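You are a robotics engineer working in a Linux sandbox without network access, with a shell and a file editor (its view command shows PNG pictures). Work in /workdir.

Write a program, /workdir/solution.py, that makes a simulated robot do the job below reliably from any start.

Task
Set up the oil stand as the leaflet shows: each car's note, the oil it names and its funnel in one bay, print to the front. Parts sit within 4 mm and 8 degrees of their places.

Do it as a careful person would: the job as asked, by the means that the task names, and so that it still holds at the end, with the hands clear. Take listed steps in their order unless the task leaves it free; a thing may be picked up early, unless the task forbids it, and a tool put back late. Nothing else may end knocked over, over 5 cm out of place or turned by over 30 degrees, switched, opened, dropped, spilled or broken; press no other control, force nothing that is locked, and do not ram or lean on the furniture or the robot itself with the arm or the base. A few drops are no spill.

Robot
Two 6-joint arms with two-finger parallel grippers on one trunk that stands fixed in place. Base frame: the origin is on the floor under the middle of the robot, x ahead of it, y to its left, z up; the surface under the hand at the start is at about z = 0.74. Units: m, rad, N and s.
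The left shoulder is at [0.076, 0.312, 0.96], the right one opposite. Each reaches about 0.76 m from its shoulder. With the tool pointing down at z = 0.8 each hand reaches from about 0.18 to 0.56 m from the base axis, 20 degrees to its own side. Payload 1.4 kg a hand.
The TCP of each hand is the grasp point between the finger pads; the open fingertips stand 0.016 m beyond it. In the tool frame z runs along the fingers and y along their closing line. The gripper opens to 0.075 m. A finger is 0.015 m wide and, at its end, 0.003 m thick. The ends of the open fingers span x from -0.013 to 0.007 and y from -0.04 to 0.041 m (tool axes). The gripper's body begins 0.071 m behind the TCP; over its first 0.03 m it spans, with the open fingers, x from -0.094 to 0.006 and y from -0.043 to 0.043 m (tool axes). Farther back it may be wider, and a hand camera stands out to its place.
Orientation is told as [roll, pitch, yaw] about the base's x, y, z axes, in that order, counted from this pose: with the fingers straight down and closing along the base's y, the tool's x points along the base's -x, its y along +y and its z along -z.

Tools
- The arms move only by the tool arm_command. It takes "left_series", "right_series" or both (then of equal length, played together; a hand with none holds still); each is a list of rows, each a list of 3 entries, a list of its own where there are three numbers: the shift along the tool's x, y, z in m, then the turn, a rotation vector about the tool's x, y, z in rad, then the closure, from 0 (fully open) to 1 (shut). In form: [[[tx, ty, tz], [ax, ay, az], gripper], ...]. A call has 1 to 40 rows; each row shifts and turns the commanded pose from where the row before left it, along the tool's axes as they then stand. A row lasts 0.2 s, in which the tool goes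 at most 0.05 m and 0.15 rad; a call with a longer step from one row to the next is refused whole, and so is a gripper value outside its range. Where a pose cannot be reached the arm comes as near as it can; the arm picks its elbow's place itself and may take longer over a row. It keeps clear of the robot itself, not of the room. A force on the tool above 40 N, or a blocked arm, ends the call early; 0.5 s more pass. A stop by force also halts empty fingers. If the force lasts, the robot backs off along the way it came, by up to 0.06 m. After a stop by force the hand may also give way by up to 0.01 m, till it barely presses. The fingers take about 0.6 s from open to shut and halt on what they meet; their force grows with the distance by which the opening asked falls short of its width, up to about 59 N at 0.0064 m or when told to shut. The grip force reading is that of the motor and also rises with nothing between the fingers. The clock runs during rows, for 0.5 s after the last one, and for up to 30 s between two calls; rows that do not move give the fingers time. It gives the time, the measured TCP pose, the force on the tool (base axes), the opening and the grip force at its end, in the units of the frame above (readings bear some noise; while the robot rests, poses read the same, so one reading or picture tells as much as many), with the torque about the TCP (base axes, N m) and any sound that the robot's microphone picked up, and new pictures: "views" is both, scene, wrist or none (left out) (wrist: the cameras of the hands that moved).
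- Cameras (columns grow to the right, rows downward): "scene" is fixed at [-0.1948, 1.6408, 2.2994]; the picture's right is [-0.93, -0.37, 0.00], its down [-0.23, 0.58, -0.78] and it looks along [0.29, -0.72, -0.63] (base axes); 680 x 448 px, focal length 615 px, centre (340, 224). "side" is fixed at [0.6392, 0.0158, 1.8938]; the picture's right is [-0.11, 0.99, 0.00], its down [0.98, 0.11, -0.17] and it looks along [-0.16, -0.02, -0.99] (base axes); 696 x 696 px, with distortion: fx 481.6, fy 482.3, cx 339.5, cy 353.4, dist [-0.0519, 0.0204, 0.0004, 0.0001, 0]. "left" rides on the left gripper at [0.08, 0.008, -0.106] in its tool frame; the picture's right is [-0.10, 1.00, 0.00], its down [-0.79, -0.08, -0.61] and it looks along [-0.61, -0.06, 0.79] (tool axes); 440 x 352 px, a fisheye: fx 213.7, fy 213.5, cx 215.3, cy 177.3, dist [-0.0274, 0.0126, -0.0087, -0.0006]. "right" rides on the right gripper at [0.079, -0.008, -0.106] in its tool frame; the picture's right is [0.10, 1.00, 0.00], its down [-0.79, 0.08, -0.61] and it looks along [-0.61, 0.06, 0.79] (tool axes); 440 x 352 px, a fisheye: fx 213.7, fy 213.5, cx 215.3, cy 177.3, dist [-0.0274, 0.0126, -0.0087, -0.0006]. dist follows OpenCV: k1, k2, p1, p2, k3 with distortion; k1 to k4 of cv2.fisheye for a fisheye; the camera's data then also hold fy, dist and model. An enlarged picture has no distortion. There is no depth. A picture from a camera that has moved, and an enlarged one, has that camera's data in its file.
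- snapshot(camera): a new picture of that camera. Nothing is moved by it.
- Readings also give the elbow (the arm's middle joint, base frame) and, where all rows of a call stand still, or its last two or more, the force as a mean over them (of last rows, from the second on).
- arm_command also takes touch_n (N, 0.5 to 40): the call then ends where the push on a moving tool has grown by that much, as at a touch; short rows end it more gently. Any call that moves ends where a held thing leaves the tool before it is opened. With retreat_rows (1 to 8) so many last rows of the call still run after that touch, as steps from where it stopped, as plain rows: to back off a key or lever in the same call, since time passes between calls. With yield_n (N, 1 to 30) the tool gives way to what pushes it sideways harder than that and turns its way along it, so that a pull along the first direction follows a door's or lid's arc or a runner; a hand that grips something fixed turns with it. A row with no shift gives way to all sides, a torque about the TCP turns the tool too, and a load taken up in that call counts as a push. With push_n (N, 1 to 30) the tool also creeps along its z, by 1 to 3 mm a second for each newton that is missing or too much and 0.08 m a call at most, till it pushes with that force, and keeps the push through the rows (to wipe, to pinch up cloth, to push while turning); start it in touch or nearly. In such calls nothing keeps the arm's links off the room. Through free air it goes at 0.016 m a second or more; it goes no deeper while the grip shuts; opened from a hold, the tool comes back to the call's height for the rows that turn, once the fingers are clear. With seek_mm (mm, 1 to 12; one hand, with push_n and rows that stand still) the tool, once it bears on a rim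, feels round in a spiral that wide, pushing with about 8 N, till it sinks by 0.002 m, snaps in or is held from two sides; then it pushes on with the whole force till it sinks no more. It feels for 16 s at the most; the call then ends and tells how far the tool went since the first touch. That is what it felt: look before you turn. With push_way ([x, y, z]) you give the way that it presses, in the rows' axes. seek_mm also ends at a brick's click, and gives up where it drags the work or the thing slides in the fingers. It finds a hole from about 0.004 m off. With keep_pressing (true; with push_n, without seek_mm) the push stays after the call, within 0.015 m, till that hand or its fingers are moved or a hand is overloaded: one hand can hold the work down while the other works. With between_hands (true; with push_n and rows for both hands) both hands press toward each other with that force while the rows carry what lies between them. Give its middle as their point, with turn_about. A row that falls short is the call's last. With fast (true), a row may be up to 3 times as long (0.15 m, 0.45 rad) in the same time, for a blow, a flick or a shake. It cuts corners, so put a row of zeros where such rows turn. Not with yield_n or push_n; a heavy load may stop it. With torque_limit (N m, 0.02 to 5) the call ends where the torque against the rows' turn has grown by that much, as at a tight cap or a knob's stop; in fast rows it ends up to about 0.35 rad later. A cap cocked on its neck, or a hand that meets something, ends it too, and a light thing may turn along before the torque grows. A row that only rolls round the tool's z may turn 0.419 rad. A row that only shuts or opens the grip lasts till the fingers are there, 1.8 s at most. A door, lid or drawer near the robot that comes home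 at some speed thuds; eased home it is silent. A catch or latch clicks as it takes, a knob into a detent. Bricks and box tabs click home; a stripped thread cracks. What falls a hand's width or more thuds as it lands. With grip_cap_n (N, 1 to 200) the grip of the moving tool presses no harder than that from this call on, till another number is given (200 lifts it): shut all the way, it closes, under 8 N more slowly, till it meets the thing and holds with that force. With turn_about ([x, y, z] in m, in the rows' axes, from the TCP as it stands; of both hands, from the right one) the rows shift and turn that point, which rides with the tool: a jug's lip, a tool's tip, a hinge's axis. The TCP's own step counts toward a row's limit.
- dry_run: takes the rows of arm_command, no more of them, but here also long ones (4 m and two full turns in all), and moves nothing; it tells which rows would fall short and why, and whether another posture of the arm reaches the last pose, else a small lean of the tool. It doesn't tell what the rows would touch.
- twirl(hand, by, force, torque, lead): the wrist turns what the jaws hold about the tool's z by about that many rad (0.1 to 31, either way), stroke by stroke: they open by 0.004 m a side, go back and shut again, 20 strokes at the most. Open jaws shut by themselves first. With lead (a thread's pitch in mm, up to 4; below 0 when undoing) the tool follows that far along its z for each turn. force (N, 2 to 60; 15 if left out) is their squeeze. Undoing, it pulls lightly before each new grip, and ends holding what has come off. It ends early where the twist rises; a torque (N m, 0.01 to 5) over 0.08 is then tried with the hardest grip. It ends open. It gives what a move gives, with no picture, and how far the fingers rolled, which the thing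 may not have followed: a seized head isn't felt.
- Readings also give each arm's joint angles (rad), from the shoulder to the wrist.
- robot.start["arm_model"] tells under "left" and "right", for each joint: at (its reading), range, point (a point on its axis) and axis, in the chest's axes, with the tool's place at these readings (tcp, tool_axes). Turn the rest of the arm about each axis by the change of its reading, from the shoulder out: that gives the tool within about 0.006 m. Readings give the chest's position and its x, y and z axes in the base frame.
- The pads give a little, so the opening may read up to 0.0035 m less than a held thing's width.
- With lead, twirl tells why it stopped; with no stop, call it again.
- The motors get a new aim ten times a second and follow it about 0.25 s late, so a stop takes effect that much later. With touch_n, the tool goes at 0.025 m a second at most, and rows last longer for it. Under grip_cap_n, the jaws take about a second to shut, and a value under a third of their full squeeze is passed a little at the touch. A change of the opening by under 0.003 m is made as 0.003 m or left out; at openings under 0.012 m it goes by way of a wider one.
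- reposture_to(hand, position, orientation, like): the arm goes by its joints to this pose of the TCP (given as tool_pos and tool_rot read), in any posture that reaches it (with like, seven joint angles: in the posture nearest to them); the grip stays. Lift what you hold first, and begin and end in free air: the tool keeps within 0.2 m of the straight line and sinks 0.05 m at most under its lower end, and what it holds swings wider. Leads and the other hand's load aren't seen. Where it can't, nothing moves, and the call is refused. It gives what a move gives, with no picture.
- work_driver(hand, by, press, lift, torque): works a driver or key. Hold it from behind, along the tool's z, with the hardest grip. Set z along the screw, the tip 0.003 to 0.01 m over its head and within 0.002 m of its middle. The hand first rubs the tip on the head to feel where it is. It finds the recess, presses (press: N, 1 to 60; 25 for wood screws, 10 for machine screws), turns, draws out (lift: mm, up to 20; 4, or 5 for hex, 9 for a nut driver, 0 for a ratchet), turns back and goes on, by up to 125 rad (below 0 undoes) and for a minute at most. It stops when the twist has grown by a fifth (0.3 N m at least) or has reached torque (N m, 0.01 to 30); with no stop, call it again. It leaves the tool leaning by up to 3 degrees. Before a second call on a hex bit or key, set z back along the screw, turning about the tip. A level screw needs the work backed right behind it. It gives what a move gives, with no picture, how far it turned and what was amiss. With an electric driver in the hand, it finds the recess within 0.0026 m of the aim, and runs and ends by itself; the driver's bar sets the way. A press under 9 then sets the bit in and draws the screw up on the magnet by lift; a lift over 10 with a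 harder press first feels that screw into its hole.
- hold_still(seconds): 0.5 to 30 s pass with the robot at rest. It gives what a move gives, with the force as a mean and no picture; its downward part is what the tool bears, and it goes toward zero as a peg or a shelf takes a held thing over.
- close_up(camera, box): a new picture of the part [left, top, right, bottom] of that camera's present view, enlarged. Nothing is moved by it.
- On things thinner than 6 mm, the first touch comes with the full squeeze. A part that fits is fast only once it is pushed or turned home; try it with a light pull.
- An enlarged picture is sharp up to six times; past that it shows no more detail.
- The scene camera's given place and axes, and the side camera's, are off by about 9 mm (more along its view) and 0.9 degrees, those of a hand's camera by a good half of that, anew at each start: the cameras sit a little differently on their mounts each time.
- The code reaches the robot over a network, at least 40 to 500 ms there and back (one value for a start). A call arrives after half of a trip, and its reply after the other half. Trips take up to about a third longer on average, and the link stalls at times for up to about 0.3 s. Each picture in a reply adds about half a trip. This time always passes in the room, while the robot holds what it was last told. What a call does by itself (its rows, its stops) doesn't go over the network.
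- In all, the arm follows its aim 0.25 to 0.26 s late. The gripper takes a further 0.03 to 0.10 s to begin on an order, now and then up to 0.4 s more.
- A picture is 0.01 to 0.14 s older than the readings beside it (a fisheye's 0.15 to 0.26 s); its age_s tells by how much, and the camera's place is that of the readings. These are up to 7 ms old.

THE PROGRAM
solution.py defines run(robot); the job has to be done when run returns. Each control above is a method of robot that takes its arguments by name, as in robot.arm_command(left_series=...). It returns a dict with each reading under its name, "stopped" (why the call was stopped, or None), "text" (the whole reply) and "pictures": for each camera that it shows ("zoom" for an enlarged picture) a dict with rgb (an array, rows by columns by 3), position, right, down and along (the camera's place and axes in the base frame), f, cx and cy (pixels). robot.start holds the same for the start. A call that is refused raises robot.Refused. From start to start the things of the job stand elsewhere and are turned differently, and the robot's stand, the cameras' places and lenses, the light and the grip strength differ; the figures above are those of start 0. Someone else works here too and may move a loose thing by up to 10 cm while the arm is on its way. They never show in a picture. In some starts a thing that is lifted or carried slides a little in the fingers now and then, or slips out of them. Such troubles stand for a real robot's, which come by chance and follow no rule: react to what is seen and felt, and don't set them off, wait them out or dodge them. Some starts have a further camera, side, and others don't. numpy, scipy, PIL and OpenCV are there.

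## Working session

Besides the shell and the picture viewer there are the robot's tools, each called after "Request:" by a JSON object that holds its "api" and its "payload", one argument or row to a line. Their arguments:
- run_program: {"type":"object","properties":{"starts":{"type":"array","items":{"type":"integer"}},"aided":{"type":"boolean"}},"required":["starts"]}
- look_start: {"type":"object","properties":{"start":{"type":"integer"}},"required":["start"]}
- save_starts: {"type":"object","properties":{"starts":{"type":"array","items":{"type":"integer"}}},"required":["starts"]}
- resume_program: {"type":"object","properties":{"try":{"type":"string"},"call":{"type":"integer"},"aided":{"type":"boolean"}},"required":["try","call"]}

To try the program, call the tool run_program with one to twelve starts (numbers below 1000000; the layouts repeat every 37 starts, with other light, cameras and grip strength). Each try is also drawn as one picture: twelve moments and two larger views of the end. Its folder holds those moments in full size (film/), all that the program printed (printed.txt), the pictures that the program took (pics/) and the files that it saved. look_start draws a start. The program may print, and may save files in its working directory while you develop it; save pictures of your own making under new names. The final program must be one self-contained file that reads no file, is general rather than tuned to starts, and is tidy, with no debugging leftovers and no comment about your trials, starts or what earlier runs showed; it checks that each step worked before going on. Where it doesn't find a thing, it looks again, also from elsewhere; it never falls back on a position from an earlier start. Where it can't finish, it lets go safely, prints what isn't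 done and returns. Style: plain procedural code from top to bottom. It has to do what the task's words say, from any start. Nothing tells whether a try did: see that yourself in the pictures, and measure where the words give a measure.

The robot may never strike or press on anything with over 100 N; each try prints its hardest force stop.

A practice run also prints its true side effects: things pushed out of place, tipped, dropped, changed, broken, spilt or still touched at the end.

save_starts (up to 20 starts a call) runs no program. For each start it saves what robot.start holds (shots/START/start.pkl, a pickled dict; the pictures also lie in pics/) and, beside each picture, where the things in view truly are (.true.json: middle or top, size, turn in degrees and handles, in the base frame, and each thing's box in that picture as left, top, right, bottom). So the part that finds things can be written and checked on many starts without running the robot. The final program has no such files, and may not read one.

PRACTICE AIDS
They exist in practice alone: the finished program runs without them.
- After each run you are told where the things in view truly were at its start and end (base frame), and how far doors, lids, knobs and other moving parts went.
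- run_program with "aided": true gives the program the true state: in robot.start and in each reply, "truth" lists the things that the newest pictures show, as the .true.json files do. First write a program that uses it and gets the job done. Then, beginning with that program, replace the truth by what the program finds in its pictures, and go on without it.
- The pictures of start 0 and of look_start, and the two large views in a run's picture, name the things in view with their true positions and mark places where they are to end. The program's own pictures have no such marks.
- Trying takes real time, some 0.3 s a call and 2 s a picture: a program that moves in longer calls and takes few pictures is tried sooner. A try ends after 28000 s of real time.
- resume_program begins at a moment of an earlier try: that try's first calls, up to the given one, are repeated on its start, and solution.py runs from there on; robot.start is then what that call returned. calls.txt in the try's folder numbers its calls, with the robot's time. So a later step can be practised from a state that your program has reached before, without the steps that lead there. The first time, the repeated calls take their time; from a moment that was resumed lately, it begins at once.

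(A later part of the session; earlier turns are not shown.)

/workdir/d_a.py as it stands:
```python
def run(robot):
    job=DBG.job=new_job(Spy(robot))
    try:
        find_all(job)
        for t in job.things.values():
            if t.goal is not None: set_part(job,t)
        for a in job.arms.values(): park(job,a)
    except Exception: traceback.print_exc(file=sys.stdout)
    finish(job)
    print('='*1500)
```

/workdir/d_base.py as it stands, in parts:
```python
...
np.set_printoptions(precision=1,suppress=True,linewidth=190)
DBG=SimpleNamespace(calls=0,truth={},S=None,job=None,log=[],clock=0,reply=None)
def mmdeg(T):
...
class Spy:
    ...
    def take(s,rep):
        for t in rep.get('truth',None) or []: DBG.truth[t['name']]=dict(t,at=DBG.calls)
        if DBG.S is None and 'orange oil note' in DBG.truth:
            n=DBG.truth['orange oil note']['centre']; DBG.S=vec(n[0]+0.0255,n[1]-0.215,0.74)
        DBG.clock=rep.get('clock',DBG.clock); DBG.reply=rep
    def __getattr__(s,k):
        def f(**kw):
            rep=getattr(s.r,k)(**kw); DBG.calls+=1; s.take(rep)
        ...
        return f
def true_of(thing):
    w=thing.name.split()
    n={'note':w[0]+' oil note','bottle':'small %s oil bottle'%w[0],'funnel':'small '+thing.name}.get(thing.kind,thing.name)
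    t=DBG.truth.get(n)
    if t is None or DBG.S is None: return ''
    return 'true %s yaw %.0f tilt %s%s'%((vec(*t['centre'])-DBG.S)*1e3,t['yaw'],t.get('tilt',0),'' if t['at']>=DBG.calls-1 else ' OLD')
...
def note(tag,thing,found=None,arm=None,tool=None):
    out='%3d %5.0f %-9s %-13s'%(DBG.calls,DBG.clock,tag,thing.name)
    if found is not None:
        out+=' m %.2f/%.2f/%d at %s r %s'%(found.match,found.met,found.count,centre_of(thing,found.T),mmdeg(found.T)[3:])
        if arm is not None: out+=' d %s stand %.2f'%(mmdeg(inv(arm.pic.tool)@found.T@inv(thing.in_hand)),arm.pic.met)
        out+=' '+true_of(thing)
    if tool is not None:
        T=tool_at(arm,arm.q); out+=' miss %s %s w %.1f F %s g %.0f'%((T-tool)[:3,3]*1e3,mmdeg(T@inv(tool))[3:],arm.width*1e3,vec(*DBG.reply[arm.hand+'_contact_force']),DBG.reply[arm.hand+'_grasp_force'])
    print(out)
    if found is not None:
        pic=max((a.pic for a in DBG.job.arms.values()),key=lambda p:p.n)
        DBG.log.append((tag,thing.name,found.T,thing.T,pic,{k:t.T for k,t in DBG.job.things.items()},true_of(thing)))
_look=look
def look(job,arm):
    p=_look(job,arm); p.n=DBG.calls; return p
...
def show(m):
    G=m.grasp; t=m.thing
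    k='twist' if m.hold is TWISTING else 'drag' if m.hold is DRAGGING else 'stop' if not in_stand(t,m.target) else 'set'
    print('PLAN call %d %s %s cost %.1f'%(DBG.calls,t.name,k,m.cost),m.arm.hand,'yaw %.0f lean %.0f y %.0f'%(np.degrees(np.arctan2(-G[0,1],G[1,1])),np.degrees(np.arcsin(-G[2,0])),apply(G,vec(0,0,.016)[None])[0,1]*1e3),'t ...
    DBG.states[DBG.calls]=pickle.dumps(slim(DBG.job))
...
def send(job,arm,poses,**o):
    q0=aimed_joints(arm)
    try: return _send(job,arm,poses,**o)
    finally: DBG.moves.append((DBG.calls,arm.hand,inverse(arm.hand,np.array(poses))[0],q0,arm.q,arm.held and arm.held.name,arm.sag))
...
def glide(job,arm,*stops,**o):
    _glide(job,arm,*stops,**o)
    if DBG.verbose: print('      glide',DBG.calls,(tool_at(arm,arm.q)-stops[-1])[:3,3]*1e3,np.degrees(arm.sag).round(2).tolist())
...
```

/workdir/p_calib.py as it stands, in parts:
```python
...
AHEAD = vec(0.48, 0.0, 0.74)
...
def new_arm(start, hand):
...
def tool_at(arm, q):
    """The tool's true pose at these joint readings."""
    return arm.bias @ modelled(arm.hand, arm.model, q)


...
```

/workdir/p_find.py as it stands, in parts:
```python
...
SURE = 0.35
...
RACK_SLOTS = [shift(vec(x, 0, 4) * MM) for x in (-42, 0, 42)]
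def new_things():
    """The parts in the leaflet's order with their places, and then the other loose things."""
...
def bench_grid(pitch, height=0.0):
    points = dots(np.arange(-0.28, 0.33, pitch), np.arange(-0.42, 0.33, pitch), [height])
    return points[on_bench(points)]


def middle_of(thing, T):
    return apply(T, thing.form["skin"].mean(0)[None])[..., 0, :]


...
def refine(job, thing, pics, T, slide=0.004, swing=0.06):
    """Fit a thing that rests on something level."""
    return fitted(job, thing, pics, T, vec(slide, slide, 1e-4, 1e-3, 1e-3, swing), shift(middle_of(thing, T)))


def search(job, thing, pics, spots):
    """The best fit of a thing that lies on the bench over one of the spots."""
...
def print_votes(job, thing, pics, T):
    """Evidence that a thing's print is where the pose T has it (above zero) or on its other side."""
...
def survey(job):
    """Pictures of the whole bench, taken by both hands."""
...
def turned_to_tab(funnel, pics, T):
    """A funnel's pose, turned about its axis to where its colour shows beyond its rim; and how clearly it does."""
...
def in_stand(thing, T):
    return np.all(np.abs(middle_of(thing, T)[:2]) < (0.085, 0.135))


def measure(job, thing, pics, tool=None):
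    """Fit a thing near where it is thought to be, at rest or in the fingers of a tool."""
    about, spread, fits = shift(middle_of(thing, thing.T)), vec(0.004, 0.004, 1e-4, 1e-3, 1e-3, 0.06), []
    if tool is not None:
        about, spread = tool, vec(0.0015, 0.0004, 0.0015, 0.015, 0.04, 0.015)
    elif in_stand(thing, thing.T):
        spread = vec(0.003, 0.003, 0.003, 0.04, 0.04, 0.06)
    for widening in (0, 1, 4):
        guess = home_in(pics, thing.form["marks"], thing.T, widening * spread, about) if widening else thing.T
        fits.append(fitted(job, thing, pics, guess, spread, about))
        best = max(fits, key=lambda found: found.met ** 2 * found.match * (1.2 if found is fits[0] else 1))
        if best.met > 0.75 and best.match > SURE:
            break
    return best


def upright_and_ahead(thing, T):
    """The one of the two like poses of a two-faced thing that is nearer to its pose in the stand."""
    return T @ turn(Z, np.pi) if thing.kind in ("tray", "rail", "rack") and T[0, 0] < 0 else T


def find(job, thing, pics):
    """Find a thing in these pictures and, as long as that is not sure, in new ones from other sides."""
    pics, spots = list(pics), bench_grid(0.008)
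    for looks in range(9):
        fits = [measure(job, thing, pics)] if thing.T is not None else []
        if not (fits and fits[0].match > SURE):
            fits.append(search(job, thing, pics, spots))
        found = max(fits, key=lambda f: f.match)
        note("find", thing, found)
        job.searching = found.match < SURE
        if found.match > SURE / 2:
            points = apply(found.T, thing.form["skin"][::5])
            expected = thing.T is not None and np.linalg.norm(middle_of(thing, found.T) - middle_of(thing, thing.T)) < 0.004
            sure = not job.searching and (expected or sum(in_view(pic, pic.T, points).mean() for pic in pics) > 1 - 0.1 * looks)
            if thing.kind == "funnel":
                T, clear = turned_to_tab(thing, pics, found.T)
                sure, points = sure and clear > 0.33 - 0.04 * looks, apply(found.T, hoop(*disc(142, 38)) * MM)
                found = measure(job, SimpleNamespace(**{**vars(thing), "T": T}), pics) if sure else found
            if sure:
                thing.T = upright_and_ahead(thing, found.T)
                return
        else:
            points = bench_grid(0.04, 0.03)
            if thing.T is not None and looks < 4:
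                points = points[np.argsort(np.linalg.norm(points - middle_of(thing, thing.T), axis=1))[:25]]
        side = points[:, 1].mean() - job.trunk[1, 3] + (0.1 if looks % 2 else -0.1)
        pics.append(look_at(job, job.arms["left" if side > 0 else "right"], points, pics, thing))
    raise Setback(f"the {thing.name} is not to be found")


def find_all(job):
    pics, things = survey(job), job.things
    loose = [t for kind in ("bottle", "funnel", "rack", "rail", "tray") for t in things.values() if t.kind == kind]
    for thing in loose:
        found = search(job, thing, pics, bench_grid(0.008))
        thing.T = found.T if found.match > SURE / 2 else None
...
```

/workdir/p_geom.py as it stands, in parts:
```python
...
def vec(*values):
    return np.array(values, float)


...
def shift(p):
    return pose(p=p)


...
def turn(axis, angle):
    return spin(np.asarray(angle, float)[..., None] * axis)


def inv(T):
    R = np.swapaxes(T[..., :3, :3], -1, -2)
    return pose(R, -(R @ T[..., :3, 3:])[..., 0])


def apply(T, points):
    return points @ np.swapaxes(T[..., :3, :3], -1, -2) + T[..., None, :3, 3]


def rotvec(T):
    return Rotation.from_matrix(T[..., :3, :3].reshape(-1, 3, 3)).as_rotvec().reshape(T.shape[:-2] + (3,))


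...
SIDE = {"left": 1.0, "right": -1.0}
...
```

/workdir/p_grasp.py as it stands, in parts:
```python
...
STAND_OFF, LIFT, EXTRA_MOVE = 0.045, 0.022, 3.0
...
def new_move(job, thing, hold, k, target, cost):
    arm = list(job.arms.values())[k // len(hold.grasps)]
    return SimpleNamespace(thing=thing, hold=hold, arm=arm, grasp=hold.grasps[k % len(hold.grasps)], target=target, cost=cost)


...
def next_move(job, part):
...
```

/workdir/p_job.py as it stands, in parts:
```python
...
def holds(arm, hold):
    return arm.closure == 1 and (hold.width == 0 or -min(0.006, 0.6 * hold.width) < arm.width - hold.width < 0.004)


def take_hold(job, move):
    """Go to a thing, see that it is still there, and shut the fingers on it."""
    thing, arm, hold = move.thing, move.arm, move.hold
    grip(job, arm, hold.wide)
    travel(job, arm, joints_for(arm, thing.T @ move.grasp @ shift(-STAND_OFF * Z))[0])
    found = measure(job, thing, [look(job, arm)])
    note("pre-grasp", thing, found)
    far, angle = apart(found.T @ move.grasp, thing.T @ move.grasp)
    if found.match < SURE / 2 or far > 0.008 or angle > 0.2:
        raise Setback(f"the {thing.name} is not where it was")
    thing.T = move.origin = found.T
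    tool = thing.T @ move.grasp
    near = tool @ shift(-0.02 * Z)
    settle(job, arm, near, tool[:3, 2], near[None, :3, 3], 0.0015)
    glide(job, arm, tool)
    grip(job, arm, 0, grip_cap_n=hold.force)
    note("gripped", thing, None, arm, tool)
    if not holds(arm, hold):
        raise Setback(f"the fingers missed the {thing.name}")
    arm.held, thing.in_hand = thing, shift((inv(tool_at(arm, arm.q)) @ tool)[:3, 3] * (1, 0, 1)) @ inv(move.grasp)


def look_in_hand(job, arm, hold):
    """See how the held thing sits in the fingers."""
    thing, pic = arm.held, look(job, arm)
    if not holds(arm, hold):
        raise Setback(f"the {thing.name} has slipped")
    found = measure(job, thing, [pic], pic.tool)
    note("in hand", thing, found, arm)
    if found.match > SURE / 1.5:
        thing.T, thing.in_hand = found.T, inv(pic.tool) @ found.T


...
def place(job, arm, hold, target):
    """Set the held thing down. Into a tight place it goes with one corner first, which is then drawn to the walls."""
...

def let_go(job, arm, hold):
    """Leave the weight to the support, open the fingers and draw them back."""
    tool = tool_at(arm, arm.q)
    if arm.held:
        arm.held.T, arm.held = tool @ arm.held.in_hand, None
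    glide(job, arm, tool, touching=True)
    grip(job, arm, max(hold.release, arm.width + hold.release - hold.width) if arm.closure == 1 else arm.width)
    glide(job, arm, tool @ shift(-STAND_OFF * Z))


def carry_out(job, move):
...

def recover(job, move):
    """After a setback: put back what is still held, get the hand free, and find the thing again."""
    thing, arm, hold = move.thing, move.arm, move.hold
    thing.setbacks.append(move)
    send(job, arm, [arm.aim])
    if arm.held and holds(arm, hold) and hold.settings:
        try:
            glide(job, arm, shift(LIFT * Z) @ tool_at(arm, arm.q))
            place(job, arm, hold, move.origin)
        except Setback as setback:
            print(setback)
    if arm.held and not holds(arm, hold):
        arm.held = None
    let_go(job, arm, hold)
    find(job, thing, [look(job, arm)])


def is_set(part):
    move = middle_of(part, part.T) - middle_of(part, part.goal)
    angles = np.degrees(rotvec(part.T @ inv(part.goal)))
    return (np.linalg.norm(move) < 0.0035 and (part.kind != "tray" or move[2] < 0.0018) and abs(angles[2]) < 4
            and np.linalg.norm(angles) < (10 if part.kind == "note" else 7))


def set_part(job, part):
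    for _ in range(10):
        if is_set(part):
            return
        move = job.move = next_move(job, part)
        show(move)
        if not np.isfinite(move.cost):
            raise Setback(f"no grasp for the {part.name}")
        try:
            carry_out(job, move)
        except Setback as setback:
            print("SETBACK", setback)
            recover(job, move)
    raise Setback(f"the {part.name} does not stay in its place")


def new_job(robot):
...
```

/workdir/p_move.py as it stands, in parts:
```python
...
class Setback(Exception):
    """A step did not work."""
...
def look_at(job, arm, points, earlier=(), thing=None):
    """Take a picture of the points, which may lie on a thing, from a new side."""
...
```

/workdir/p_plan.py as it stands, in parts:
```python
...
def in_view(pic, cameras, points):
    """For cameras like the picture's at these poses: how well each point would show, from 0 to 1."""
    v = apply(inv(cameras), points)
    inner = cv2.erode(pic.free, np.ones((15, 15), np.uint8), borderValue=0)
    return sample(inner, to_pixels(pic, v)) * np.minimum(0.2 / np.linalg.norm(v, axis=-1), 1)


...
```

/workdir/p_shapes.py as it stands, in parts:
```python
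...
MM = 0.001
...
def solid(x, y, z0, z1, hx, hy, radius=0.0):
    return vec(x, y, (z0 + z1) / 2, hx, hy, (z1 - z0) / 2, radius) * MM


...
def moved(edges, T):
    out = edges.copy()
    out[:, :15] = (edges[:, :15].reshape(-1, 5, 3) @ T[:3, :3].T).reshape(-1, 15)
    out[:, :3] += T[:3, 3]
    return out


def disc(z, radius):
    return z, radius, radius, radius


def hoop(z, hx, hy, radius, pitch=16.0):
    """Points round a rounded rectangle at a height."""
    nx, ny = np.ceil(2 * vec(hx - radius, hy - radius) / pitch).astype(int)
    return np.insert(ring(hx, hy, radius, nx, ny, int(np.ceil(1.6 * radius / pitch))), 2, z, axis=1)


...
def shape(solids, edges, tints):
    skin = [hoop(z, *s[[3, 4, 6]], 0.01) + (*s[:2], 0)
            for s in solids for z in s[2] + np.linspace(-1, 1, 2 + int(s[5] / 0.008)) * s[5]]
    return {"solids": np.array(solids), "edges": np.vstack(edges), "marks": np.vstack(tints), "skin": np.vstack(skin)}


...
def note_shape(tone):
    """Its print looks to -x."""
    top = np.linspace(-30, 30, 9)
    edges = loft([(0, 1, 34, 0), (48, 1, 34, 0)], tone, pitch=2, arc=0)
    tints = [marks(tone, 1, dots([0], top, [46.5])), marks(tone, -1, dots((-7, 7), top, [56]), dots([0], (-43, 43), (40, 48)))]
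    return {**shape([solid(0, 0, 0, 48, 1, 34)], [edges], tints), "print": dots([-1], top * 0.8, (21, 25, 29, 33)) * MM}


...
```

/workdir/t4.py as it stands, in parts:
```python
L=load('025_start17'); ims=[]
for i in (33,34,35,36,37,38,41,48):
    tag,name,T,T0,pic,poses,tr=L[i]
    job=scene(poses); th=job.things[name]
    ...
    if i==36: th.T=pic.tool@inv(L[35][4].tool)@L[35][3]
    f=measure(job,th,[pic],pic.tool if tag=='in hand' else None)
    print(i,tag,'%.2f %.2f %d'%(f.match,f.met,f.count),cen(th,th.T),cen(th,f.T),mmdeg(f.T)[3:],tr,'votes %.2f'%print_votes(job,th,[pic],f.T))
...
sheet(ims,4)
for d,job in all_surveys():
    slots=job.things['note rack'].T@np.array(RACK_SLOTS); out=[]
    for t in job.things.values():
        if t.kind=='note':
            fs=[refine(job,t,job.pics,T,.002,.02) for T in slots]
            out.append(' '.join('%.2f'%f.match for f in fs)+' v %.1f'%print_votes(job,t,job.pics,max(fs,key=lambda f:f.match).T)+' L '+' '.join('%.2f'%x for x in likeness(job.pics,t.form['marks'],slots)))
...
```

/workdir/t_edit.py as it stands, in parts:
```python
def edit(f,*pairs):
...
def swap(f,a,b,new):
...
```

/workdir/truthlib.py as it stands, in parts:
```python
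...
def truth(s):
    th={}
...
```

View /workdir/v/a.png

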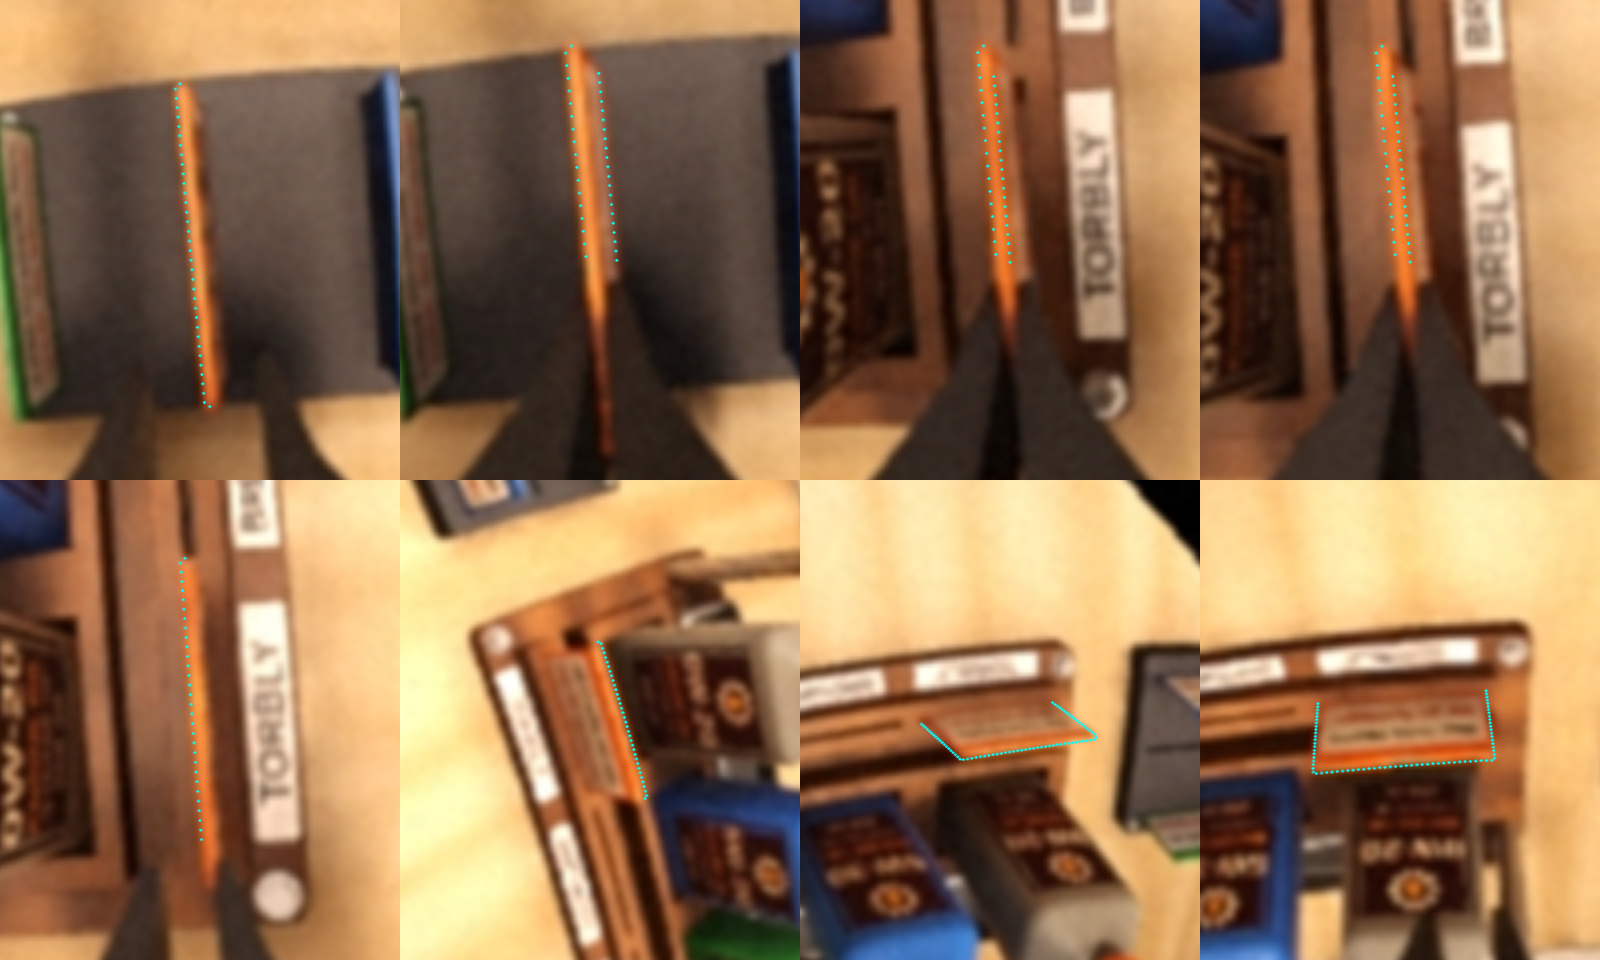

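```bash
cd /workdir && cat > t4e.py <<'EOF'
from t_edit import *
edit('p_shapes.py',('''    return {**shape([solid(0, 0, 0, 48, 1, 34)], [edges], tints), "print"''','''    return {**shape([solid(0, 0, 0, 48, 1, 34)], [edges[edges[:, 2] > 0.036]], tints), "print"'''))
swap('p_find.py','def upright_and_ahead',None,'''def upright_and_ahead(thing, T):
    """The one of the two like poses of a two-faced thing that is nearer to its pose in the stand."""
    return T @ turn(Z, np.pi) if thing.kind in ("tray", "rail", "rack") and T[0, 0] < 0 else T


def best_seat(job, thing, pics):
    """The best fit of a thing in one of the places that are made for it."""
    seats = [] if thing.goal is None else [thing.goal]
    if thing.kind == "note":
        seats += list(job.things["note rack"].T @ np.array(RACK_SLOTS))
    return [refine(job, thing, pics, T, 0.002, 0.02) for T in seats]


def facing(job, thing, pics, T):
    """A pose like T in which the thing's tab or print is on the side where it shows; and how clearly it does."""
    if thing.kind == "funnel":
        return turned_to_tab(thing, pics, T)
    if "print" in thing.form:
        votes = print_votes(job, thing, pics, T)
        return (T @ turn(Z, np.pi), -votes) if votes < -0.2 else (T, votes)
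    return upright_and_ahead(thing, T), 1.0


def find(job, thing, pics):
    """Find a thing in these pictures and, as long as that is not sure, in new ones from other sides."""
    pics, spots = list(pics), bench_grid(0.008)
    for looks in range(9):
        fits = [measure(job, thing, pics, thing.T)] if thing.T is not None else []
        if not (fits and fits[0].match > SURE):
            fits += [search(job, thing, pics, spots), *best_seat(job, thing, pics)]
        found = max(fits, key=lambda f: f.match)
        note("find", thing, found)
        job.searching = found.match < SURE
        if found.match > SURE / 2:
            points = apply(found.T, thing.form["skin"][::5])
            expected = thing.T is not None and np.linalg.norm(middle_of(thing, found.T) - middle_of(thing, thing.T)) < 0.004
            sure = not job.searching and (expected or sum(in_view(pic, pic.T, points).mean() for pic in pics) > 1 - 0.1 * looks)
            T, clear = facing(job, thing, pics, found.T)
            if thing.kind == "funnel":
                points = apply(found.T, hoop(*disc(142, 38)) * MM)
            if sure and (clear > 0.33 - 0.04 * looks or expected and thing.kind != "funnel"):
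                thing.T = measure(job, thing, pics, T).T if thing.kind == "funnel" else T
                return
        else:
            points = bench_grid(0.04, 0.03)
            if thing.T is not None and looks < 4:
                points = points[np.argsort(np.linalg.norm(points - middle_of(thing, thing.T), axis=1))[:25]]
        side = points[:, 1].mean() - job.trunk[1, 3] + (0.1 if looks % 2 else -0.1)
        pics.append(look_at(job, job.arms["left" if side > 0 else "right"], points, pics, thing))
    raise Setback(f"the {thing.name} is not to be found")


def find_all(job):
    pics, things = survey(job), job.things
    loose = [t for kind in ("bottle", "funnel", "rack", "rail", "tray") for t in things.values() if t.kind == kind]
    for thing in loose:
        found = search(job, thing, pics, bench_grid(0.008))
        thing.T = facing(job, thing, pics, found.T)[0] if found.match > SURE / 2 else None
    for thing in loose:
        if thing.T is not None or thing.name != "red bottle":
            find(job, thing, pics)
    for thing in things.values():
        if thing.kind == "note":
            found = max(best_seat(job, thing, pics), key=lambda f: f.match)
            thing.T = facing(job, thing, pics, found.T)[0]
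            if found.match < SURE / 3:
                find(job, thing, pics)
    job.pics = pics
''')
edit('p_find.py',('''def measure(job, thing, pics, tool=None):
    """Fit a thing near where it is thought to be, at rest or in the fingers of a tool."""
    about, spread, fits = shift(middle_of(thing, thing.T)),''','''def measure(job, thing, pics, T, tool=None):
    """Fit a thing near T, at rest or in the fingers of a tool."""
    about, spread, fits = shift(middle_of(thing, T)),'''),
('elif in_stand(thing, thing.T):','elif in_stand(thing, T):'),
('thing.form["marks"], thing.T, widening * spread, about) if widening else thing.T','thing.form["marks"], T, widening * spread, about) if widening else T'),
('''def best_seat(job, thing, pics):
    """The best fit of a thing in one of the places that are made for it."""''','''def seat_fits(job, thing, pics):
    """The fits of a thing in the places that are made for it."""'''),
('*best_seat(','*seat_fits('),('max(best_seat(','max(seat_fits('))
edit('p_job.py',('measure(job, thing, [look(job, arm)])','measure(job, thing, [look(job, arm)], thing.T @ np.eye(4))'.replace(' @ np.eye(4)','')),
('measure(job, thing, [pic], pic.tool)','measure(job, thing, [pic], thing.T, pic.tool)'),
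('''    let_go(job, arm, hold)
    find(job, thing, [look(job, arm)])


def recover''','''    let_go(job, arm, hold, move.target)
    find(job, thing, [look(job, arm)])


def recover'''),
('''def let_go(job, arm, hold):
    """Leave the weight to the support, open the fingers and draw them back."""
    tool = tool_at(arm, arm.q)
    if arm.held:
        arm.held.T, arm.held = tool @ arm.held.in_hand, None
''','''def let_go(job, arm, hold, target):
    """Leave the weight to the support, open the fingers and draw them back."""
    tool = tool_at(arm, arm.q)
    if arm.held:
        arm.held.T, arm.held = tool @ arm.held.in_hand if in_stand(arm.held, target) else target, None
'''))
swap('p_job.py','def recover',None,'''def recover(job, move):
    """After a setback: put back what is still held, get the hand free, and find the thing again."""
    thing, arm, hold = move.thing, move.arm, move.hold
    send(job, arm, [arm.aim])
    if arm.held and holds(arm, hold) and hold.settings:
        try:
            glide(job, arm, shift(LIFT * Z) @ tool_at(arm, arm.q))
            place(job, arm, hold, move.origin)
        except Setback as setback:
            print(setback)
    if arm.held and not holds(arm, hold):
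        arm.held = None
    if arm.closure == 1:
        let_go(job, arm, hold, move.origin)
    find(job, thing, [look(job, arm)])


def is_set(part):
    if part.T is None:
        return False
    move = middle_of(part, part.T) - middle_of(part, part.goal)
    angles = np.degrees(rotvec(part.T @ inv(part.goal)))
    return (np.linalg.norm(move) < (0.005 if part.kind == "note" else 0.0035) and (part.kind != "tray" or move[2] < 0.0018)
            and abs(angles[2]) < (4 if part.kind == "funnel" else 6) and np.linalg.norm(angles) < (11 if part.kind == "note" else 7))


def set_part(job, part):
    """Make one move after the other until a part is seen in its place."""
    failed = None
    for _ in range(14):
        move = failed
        try:
            if failed:
                recover(job, failed)
                failed = None
            if is_set(part):
                return
            move = next_move(job, part)
            show(move)
            if not np.isfinite(move.cost):
                break
            carry_out(job, move)
        except Setback as setback:
            print("SETBACK", setback)
            failed = move
            move.thing.setbacks.append(move)
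    raise Setback(f"the {part.name} could not be set")


def all_still_set(job, parts):
    """Look over the stand with both hands, and find in these pictures the parts that a touch could have moved."""
    loose = [part for part in parts if part.kind not in ("tray", "rail")]
    points, pics = np.vstack([apply(part.T, part.form["marks"][::6, :3]) for part in loose]), []
    for arm in job.arms.values():
        pics.append(look_at(job, arm, points, pics))
    for part in loose:
        find(job, part, pics)
    return all(is_set(part) for part in parts)


def new_job(robot):
    return SimpleNamespace(robot=robot, arms={hand: new_arm(robot.start, hand) for hand in SIDE}, things=new_things(),
                           searching=True, trunk=shift(-AHEAD))


def work(job, parts):
    for _ in range(3):
        for part in parts:
            set_part(job, part)
        if all_still_set(job, parts):
            return
''')
edit('p_grasp.py',('target=target, cost=cost)','\n                           origin=thing.T, target=target, cost=cost)'))
edit('p_grasp.py',('len(hold.grasps)], \n','len(hold.grasps)],\n'))
edit('d_base.py',("""        for t in rep.get('truth',None) or []: DBG""","""        for t in rep.get('truth',None) or []:
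            o=DBG.truth.get(t['name'])
            if o and DBG.S is not None and 'centre' in t and t['name']!=DBG.busy:
                d=np.linalg.norm(vec(*t['centre'])-o['centre']); a=abs((t.get('yaw',0)-o.get('yaw',0)+180)%360-180)
                if d>0.004 or a>3: print('MOVED',DBG.calls,t['name'],(vec(*o['centre'])-DBG.S)*1e3,o.get('yaw'),'at',o['at'],'->',(vec(*t['centre'])-DBG.S)*1e3,t.get('yaw'),t.get('tilt'))
            DBG"""),
("clock=0,reply=None)","clock=0,reply=None,busy=None)"),
("""def true_of(thing):
    w=thing.name.split()
    n={'note':w[0]+' oil note','bottle':'small %s oil bottle'%w[0],'funnel':'small '+thing.name}.get(thing.kind,thing.name)
    t=DBG.truth.get(n)""","""def true_name(thing):
    w=thing.name.split()
    return {'note':w[0]+' oil note','bottle':'small %s oil bottle'%w[0],'funnel':'small '+thing.name}.get(thing.kind,thing.name)
def true_of(thing):
    t=DBG.truth.get(true_name(thing))"""),
("""    print(out)
""","""    print(out)
    if tag=='gripped': DBG.busy=true_name(thing)
    if tag=='find': DBG.busy=None
"""))
for f in ('d_a.py','d_r.py'):
    edit(f,("""        for t in job.things.values():
            if t.goal is not None: set_part(job,t)
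""","""        work(job,[t for t in job.things.values() if t.goal is not None])
"""),("""    print('='*1500)""","""    print('CPU %.0f CLOCK %.0f'%(time.process_time(),DBG.clock)); print('='*1400)"""))
EOF
python t4e.py && ./mk sol d_base.py d_a.py && sed -i 's/f=measure(job,th,\[pic\],pic.tool/f=measure(job,th,[pic],th.T,pic.tool/; s/^for d,job in all_surveys():/for d,job in all_surveys()[:9]:/' t4.py && ./mk t4.py
```

```text
33 pre-grasp 0.74 0.97 36 [-25.8 215.1  28. ] [-24.7 214.9  28. ] [-0.01  0.01 -0.02] true [-25.5 215.   28. ] yaw -90 tilt 0 votes 0.00
34 in hand 0.59 0.98 18 [-28.6 215.8  58.3] [-28.  215.   59.1] [-0.64 -0.11  0.33] true [-28.5 215.   60. ] yaw -90 tilt 1 votes 0.00
35 in hand 0.57 0.96 18 [-63.8  76.7  67. ] [-63.   77.3  67.6] [-0.67 -6.5   1.05] true [-64.5  78.   70. ] yaw -89 tilt 5 votes 0.00
36 in hand 0.53 0.89 18 [-64.4  76.3  57.3] [-63.5  76.8  58. ] [-9.99 -6.36  0.79] true [-64.5  78.   60. ] yaw -90 tilt 10 votes 0.00
37 find 0.95 0.95 31 [-61.6  80.   34.7] [-62.4  78.   35.1] [ 0.33 -5.92 -0.04] true [-62.5  79.   34. ] yaw -90 tilt 6 votes 0.00
38 find 0.73 0.93 47 [-62.9  78.   34.3] [-61.9  78.2  37.2] [-1.15 -5.31 -0.89] true [-62.5  79.   34. ] yaw -90 tilt 6 votes 0.56
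41 find 0.56 0.83 47 [-62.9  78.   34.3] [-62.6  78.8  34.5] [-1.3  -5.99 -0.31] true [-62.5  79.   34. ] yaw -90 tilt 6 votes 0.41
48 find 0.81 0.91 48 [-62.9  78.   34.3] [-63.5  78.6  36.2] [-0.25 -5.73 -0.56] true [-62.5  79.   34. ] yaw -90 tilt 6 votes 0.67
011_start0/ 0.00 0.23 0.00 v 4.0 L 0.00 0.22 0.00 | 0.43 0.00 0.00 v 3.7 L 0.44 -0.00 -0.18 | 0.00 0.00 0.62 v 3.8 L -0.00 -0.00 0.67
012_start1/ 0.00 0.46 0.00 v 3.3 L -0.02 0.48 -0.07 | 0.61 0.00 0.01 v 3.8 L 0.55 -0.02 0.02 | 0.00 0.00 0.86 v 2.9 L -0.01 -0.01 0.71
012_start16 0.00 0.20 0.00 v 3.5 L -0.02 0.34 -0.03 | 0.41 0.00 0.05 v 2.6 L 0.47 -0.00 0.01 | 0.00 0.00 0.70 v 3.6 L -0.01 -0.01 0.68
012_start17 0.00 0.16 0.00 v 2.4 L -0.01 0.12 -0.00 | 0.24 0.00 0.00 v 0.8 L 0.22 0.00 0.01 | 0.00 0.00 0.82 v 2.8 L -0.00 -0.01 0.62
012_start24 0.00 0.34 0.00 v 3.6 L 0.00 0.27 -0.00 | 0.44 0.00 0.01 v 3.0 L 0.41 -0.00 0.02 | 0.00 0.00 0.78 v 3.8 L -0.00 -0.00 0.69
012_start27 0.00 0.27 0.00 v 3.2 L -0.02 0.35 -0.02 | 0.42 0.00 0.00 v 3.3 L 0.46 -0.01 -0.07 | 0.00 0.00 0.70 v 2.9 L -0.01 -0.05 0.58
012_start3/ 0.00 0.27 0.00 v 2.4 L -0.02 0.31 -0.05 | 0.38 0.00 0.08 v 3.3 L 0.43 -0.03 -0.01 | 0.00 0.00 0.73 v 2.1 L -0.01 -0.02 0.67
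012_start40 0.00 0.19 0.00 v 3.1 L -0.02 0.25 -0.05 | 0.38 0.00 0.00 v 3.6 L 0.46 -0.01 -0.01 | 0.00 0.00 0.67 v 3.1 L -0.00 -0.05 0.57
012_start7/ 0.00 0.20 0.00 v 3.4 L 0.00 0.21 0.00 | 0.38 0.00 0.00 v 2.4 L 0.42 -0.01 0.01 | 0.00 0.00 0.82 v 3.8 L 0.00 -0.00 0.62
```

Request:
{"api": "run_program", "payload": {
  "starts": [3,9],
  "aided": true
}}

```text
start 3: the program ran to its end; ended at 1333 s after 458 calls; force stops 0; side effects: none; picture: runs/026_start3/film.png
truly, at the start (base frame, m): drip tray middle [0.31, 0.123, 0.749], turned -88.0 degrees; funnel rail middle [0.209, 0.172, 0.746], turned -100.0 degrees; orange oil note middle [0.41, 0.315, 0.768], turned -90.0 degrees; small grey oil bottle middle [0.545, 0.251, 0.813], turned 80.0 degrees; small orange funnel middle [0.445, -0.132, 0.76], turned 33.0 degrees; blue oil note middle [0.368, 0.315, 0.768], turned -90.0 degrees; small blue oil bottle middle [0.531, 0.377, 0.813], turned -168.0 degrees; small blue funnel middle [0.53, -0.132, 0.76], turned 33.0 degrees; green oil note middle [0.452, 0.315, 0.768], turned -90.0 degrees; small green oil bottle middle [0.554, 0.055, 0.813], turned 120.0 degrees; small green funnel middle [0.35, -0.132, 0.76], turned 147.0 degrees; measuring glass middle [0.285, -0.278, 0.782], turned -90.0 degrees; measuring glass middle [0.22, -0.278, 0.782], turned -90.0 degrees; orange flow cup middle [0.359, -0.278, 0.771], turned -90.0 degrees; red flow cup middle [0.427, -0.278, 0.771], turned -90.0 degrees; measuring glass middle [0.285, -0.346, 0.782], turned -90.0 degrees
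truly, at the end (base frame, m): drip tray middle [0.486, 0.101, 0.759], turned -90.0 degrees; funnel rail middle [0.485, 0.1, 0.854], turned -90.0 degrees; orange oil note middle [0.373, 0.179, 0.774], turned -90.0 degrees; small grey oil bottle middle [0.425, 0.178, 0.823], turned -88.0 degrees; small orange funnel middle [0.485, 0.173, 0.845], turned -92.0 degrees; blue oil note middle [0.368, 0.315, 0.768], turned -90.0 degrees; small blue oil bottle middle [0.426, 0.101, 0.823], turned -91.0 degrees; small blue funnel middle [0.485, 0.095, 0.845], turned -92.0 degrees; green oil note middle [0.452, 0.315, 0.768], turned -90.0 degrees; small green oil bottle middle [0.424, 0.022, 0.823], turned -91.0 degrees; small green funnel middle [0.485, 0.017, 0.845], turned -93.0 degrees; dial thermometer middle [0.287, -0.559, 0.791], turned -90.0 degrees; yellow timer middle [0.283, -0.465, 0.766], turned -90.0 degrees; measuring glass middle [0.22, -0.346, 0.782], turned -90.0 degrees; cup bridge middle [0.213, -0.55, 0.745], turned -90.0 degrees; measuring glass middle [0.285, -0.346, 0.782], turned -90.0 degrees
truly, parts that move: spray bottle trigger turns from 0 (shut) to 20 (open) degrees: -0 at the start, -0 to -0 on the way, -0 at the end
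90.0 0
MOVED 457 measuring glass [-150.5 -446.    42. ] -90.0 at 456 -> [-215.5 -446.    42. ] -90.0 0
MOVED 457 measuring glass [-215.5 -446.    42. ] -90.0 at 457 -> [-150.5 -446.    42. ] -90.0 0
MOVED 458 measuring glass [-150.5 -446.    42. ] -90.0 at 457 -> [-215.5 -446.    42. ] -90.0 0
MOVED 458 measuring glass [-215.5 -446.    42. ] -90.0 at 458 -> [-150.5 -446.    42. ] -90.0 0
458  1332 find      orange note   m 0.99/0.99/36 at [-62.2  78.5  34.6] r [-1.4 -6.8 -0.2] true [-62.5  79.   34. ] yaw -90 tilt 6
PLAN call 458 blue note set cost inf left yaw -90 lean -30 y -1 to [-60.5   0.   10.4   0.   -6.5   0. ]
Traceback (most recent call last):
  File "solution.py", line 1686, in run
    work(job,[t for t in job.things.values() if t.goal is not None])
    ~~~~^^^^^^^^^^^^^^^^^^^^^^^^^^^^^^^^^^^^^^^^^^^^^^^^^^^^^^^^^^^^
  File "solution.py", line 1599, in work
    set_part(job, part)
    ~~~~~~~~^^^^^^^^^^^
  File "solution.py", line 1577, in set_part
    raise Setback(f"the {part.name} could not be set")
<run_path>.Setback: the blue note could not be set
CPU 145 CLOCK 1332
=====================================================================================================================================================================================================================================================================================================================================================================================================================================================================================================================================================================================================================================================================================================================================================================================================================================================================================================================================================================================================================================================================================================================================================================================================================================================================================================================================================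===================================================================================================

start 9: the program ran to its end; ended at 1068 s after 424 calls; force stops 0; side effects: none; picture: runs/026_start9/film.png
truly, at the start (base frame, m): drip tray middle [0.398, 0.05, 0.749], turned -90.0 degrees; funnel rail middle [0.312, 0.107, 0.746], turned 78.0 degrees; orange oil note middle [0.51, 0.265, 0.768], turned -90.0 degrees; small grey oil bottle middle [0.613, 0.274, 0.813], turned -51.0 degrees; small orange funnel middle [0.545, -0.182, 0.76], turned 33.0 degrees; blue oil note middle [0.468, 0.265, 0.768], turned -90.0 degrees; small blue oil bottle middle [0.411, 0.222, 0.813], turned -109.0 degrees; small blue funnel middle [0.63, -0.182, 0.76], turned 33.0 degrees; green oil note middle [0.552, 0.265, 0.768], turned -90.0 degrees; small green oil bottle middle [0.657, 0.077, 0.813], turned -169.0 degrees; small green funnel middle [0.45, -0.182, 0.76], turned 147.0 degrees; measuring glass middle [0.32, -0.396, 0.782], turned -90.0 degrees; measuring glass middle [0.385, -0.396, 0.782], turned -90.0 degrees; measuring glass middle [0.32, -0.328, 0.782], turned -90.0 degrees; dial thermometer middle [0.387, -0.609, 0.791], turned -90.0 degrees; yellow timer middle [0.383, -0.515, 0.766], turned -90.0 degrees
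truly, at the end (base frame, m): drip tray middle [0.585, 0.051, 0.759], turned -90.0 degrees; funnel rail middle [0.585, 0.05, 0.854], turned 90.0 degrees; orange oil note middle [0.473, 0.129, 0.774], turned -90.0 degrees; small grey oil bottle middle [0.525, 0.128, 0.823], turned -93.0 degrees; small orange funnel middle [0.585, 0.123, 0.845], turned -85.0 degrees; blue oil note middle [0.468, 0.265, 0.768], turned -90.0 degrees; small blue oil bottle middle [0.525, 0.05, 0.823], turned -90.0 degrees; small blue funnel middle [0.585, 0.045, 0.845], turned -89.0 degrees; green oil note middle [0.552, 0.265, 0.768], turned -90.0 degrees; small green oil bottle middle [0.526, -0.028, 0.823], turned -91.0 degrees; small green funnel middle [0.585, -0.033, 0.845], turned -89.0 degrees; measuring glass middle [0.32, -0.396, 0.782], turned -90.0 degrees; small red oil bottle middle [0.745, 0.312, 0.813], turned -90.0 degrees; dial thermometer middle [0.387, -0.609, 0.791], turned -90.0 degrees; measuring glass middle [0.32, -0.328, 0.782], turned -90.0 degrees; measuring glass middle [0.385, -0.396, 0.782], turned -90.0 degrees
90.0 0
MOVED 423 measuring glass [-215.5 -378.    42. ] -90.0 at 423 -> [-150.5 -446.    42. ] -90.0 0
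MOVED 424 measuring glass [-150.5 -446.    42. ] -90.0 at 423 -> [-215.5 -446.    42. ] -90.0 0
MOVED 424 measuring glass [-215.5 -446.    42. ] -90.0 at 424 -> [-215.5 -378.    42. ] -90.0 0
MOVED 424 measuring glass [-215.5 -378.    42. ] -90.0 at 424 -> [-150.5 -446.    42. ] -90.0 0
424  1068 find      orange note   m 0.99/0.99/36 at [-62.   78.6  34. ] r [-1.3 -6.8 -0.1] true [-62.5  79.   34. ] yaw -90 tilt 6
PLAN call 424 blue note set cost inf left yaw -90 lean -30 y -1 to [-60.5   0.   10.4   0.   -6.5   0. ]
Traceback (most recent call last):
  File "solution.py", line 1686, in run
    work(job,[t for t in job.things.values() if t.goal is not None])
    ~~~~^^^^^^^^^^^^^^^^^^^^^^^^^^^^^^^^^^^^^^^^^^^^^^^^^^^^^^^^^^^^
  File "solution.py", line 1599, in work
    set_part(job, part)
    ~~~~~~~~^^^^^^^^^^^
  File "solution.py", line 1577, in set_part
    raise Setback(f"the {part.name} could not be set")
<run_path>.Setback: the blue note could not be set
CPU 136 CLOCK 1068
========================================================================================================================================================================================================================================================================================================================================================================================================================================================================================================================================================================================================================================================================================================================================================================================================================================================================================================================================================================================================================================================================================================================================================================================================================================================================================================================================================================================================================================================
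```

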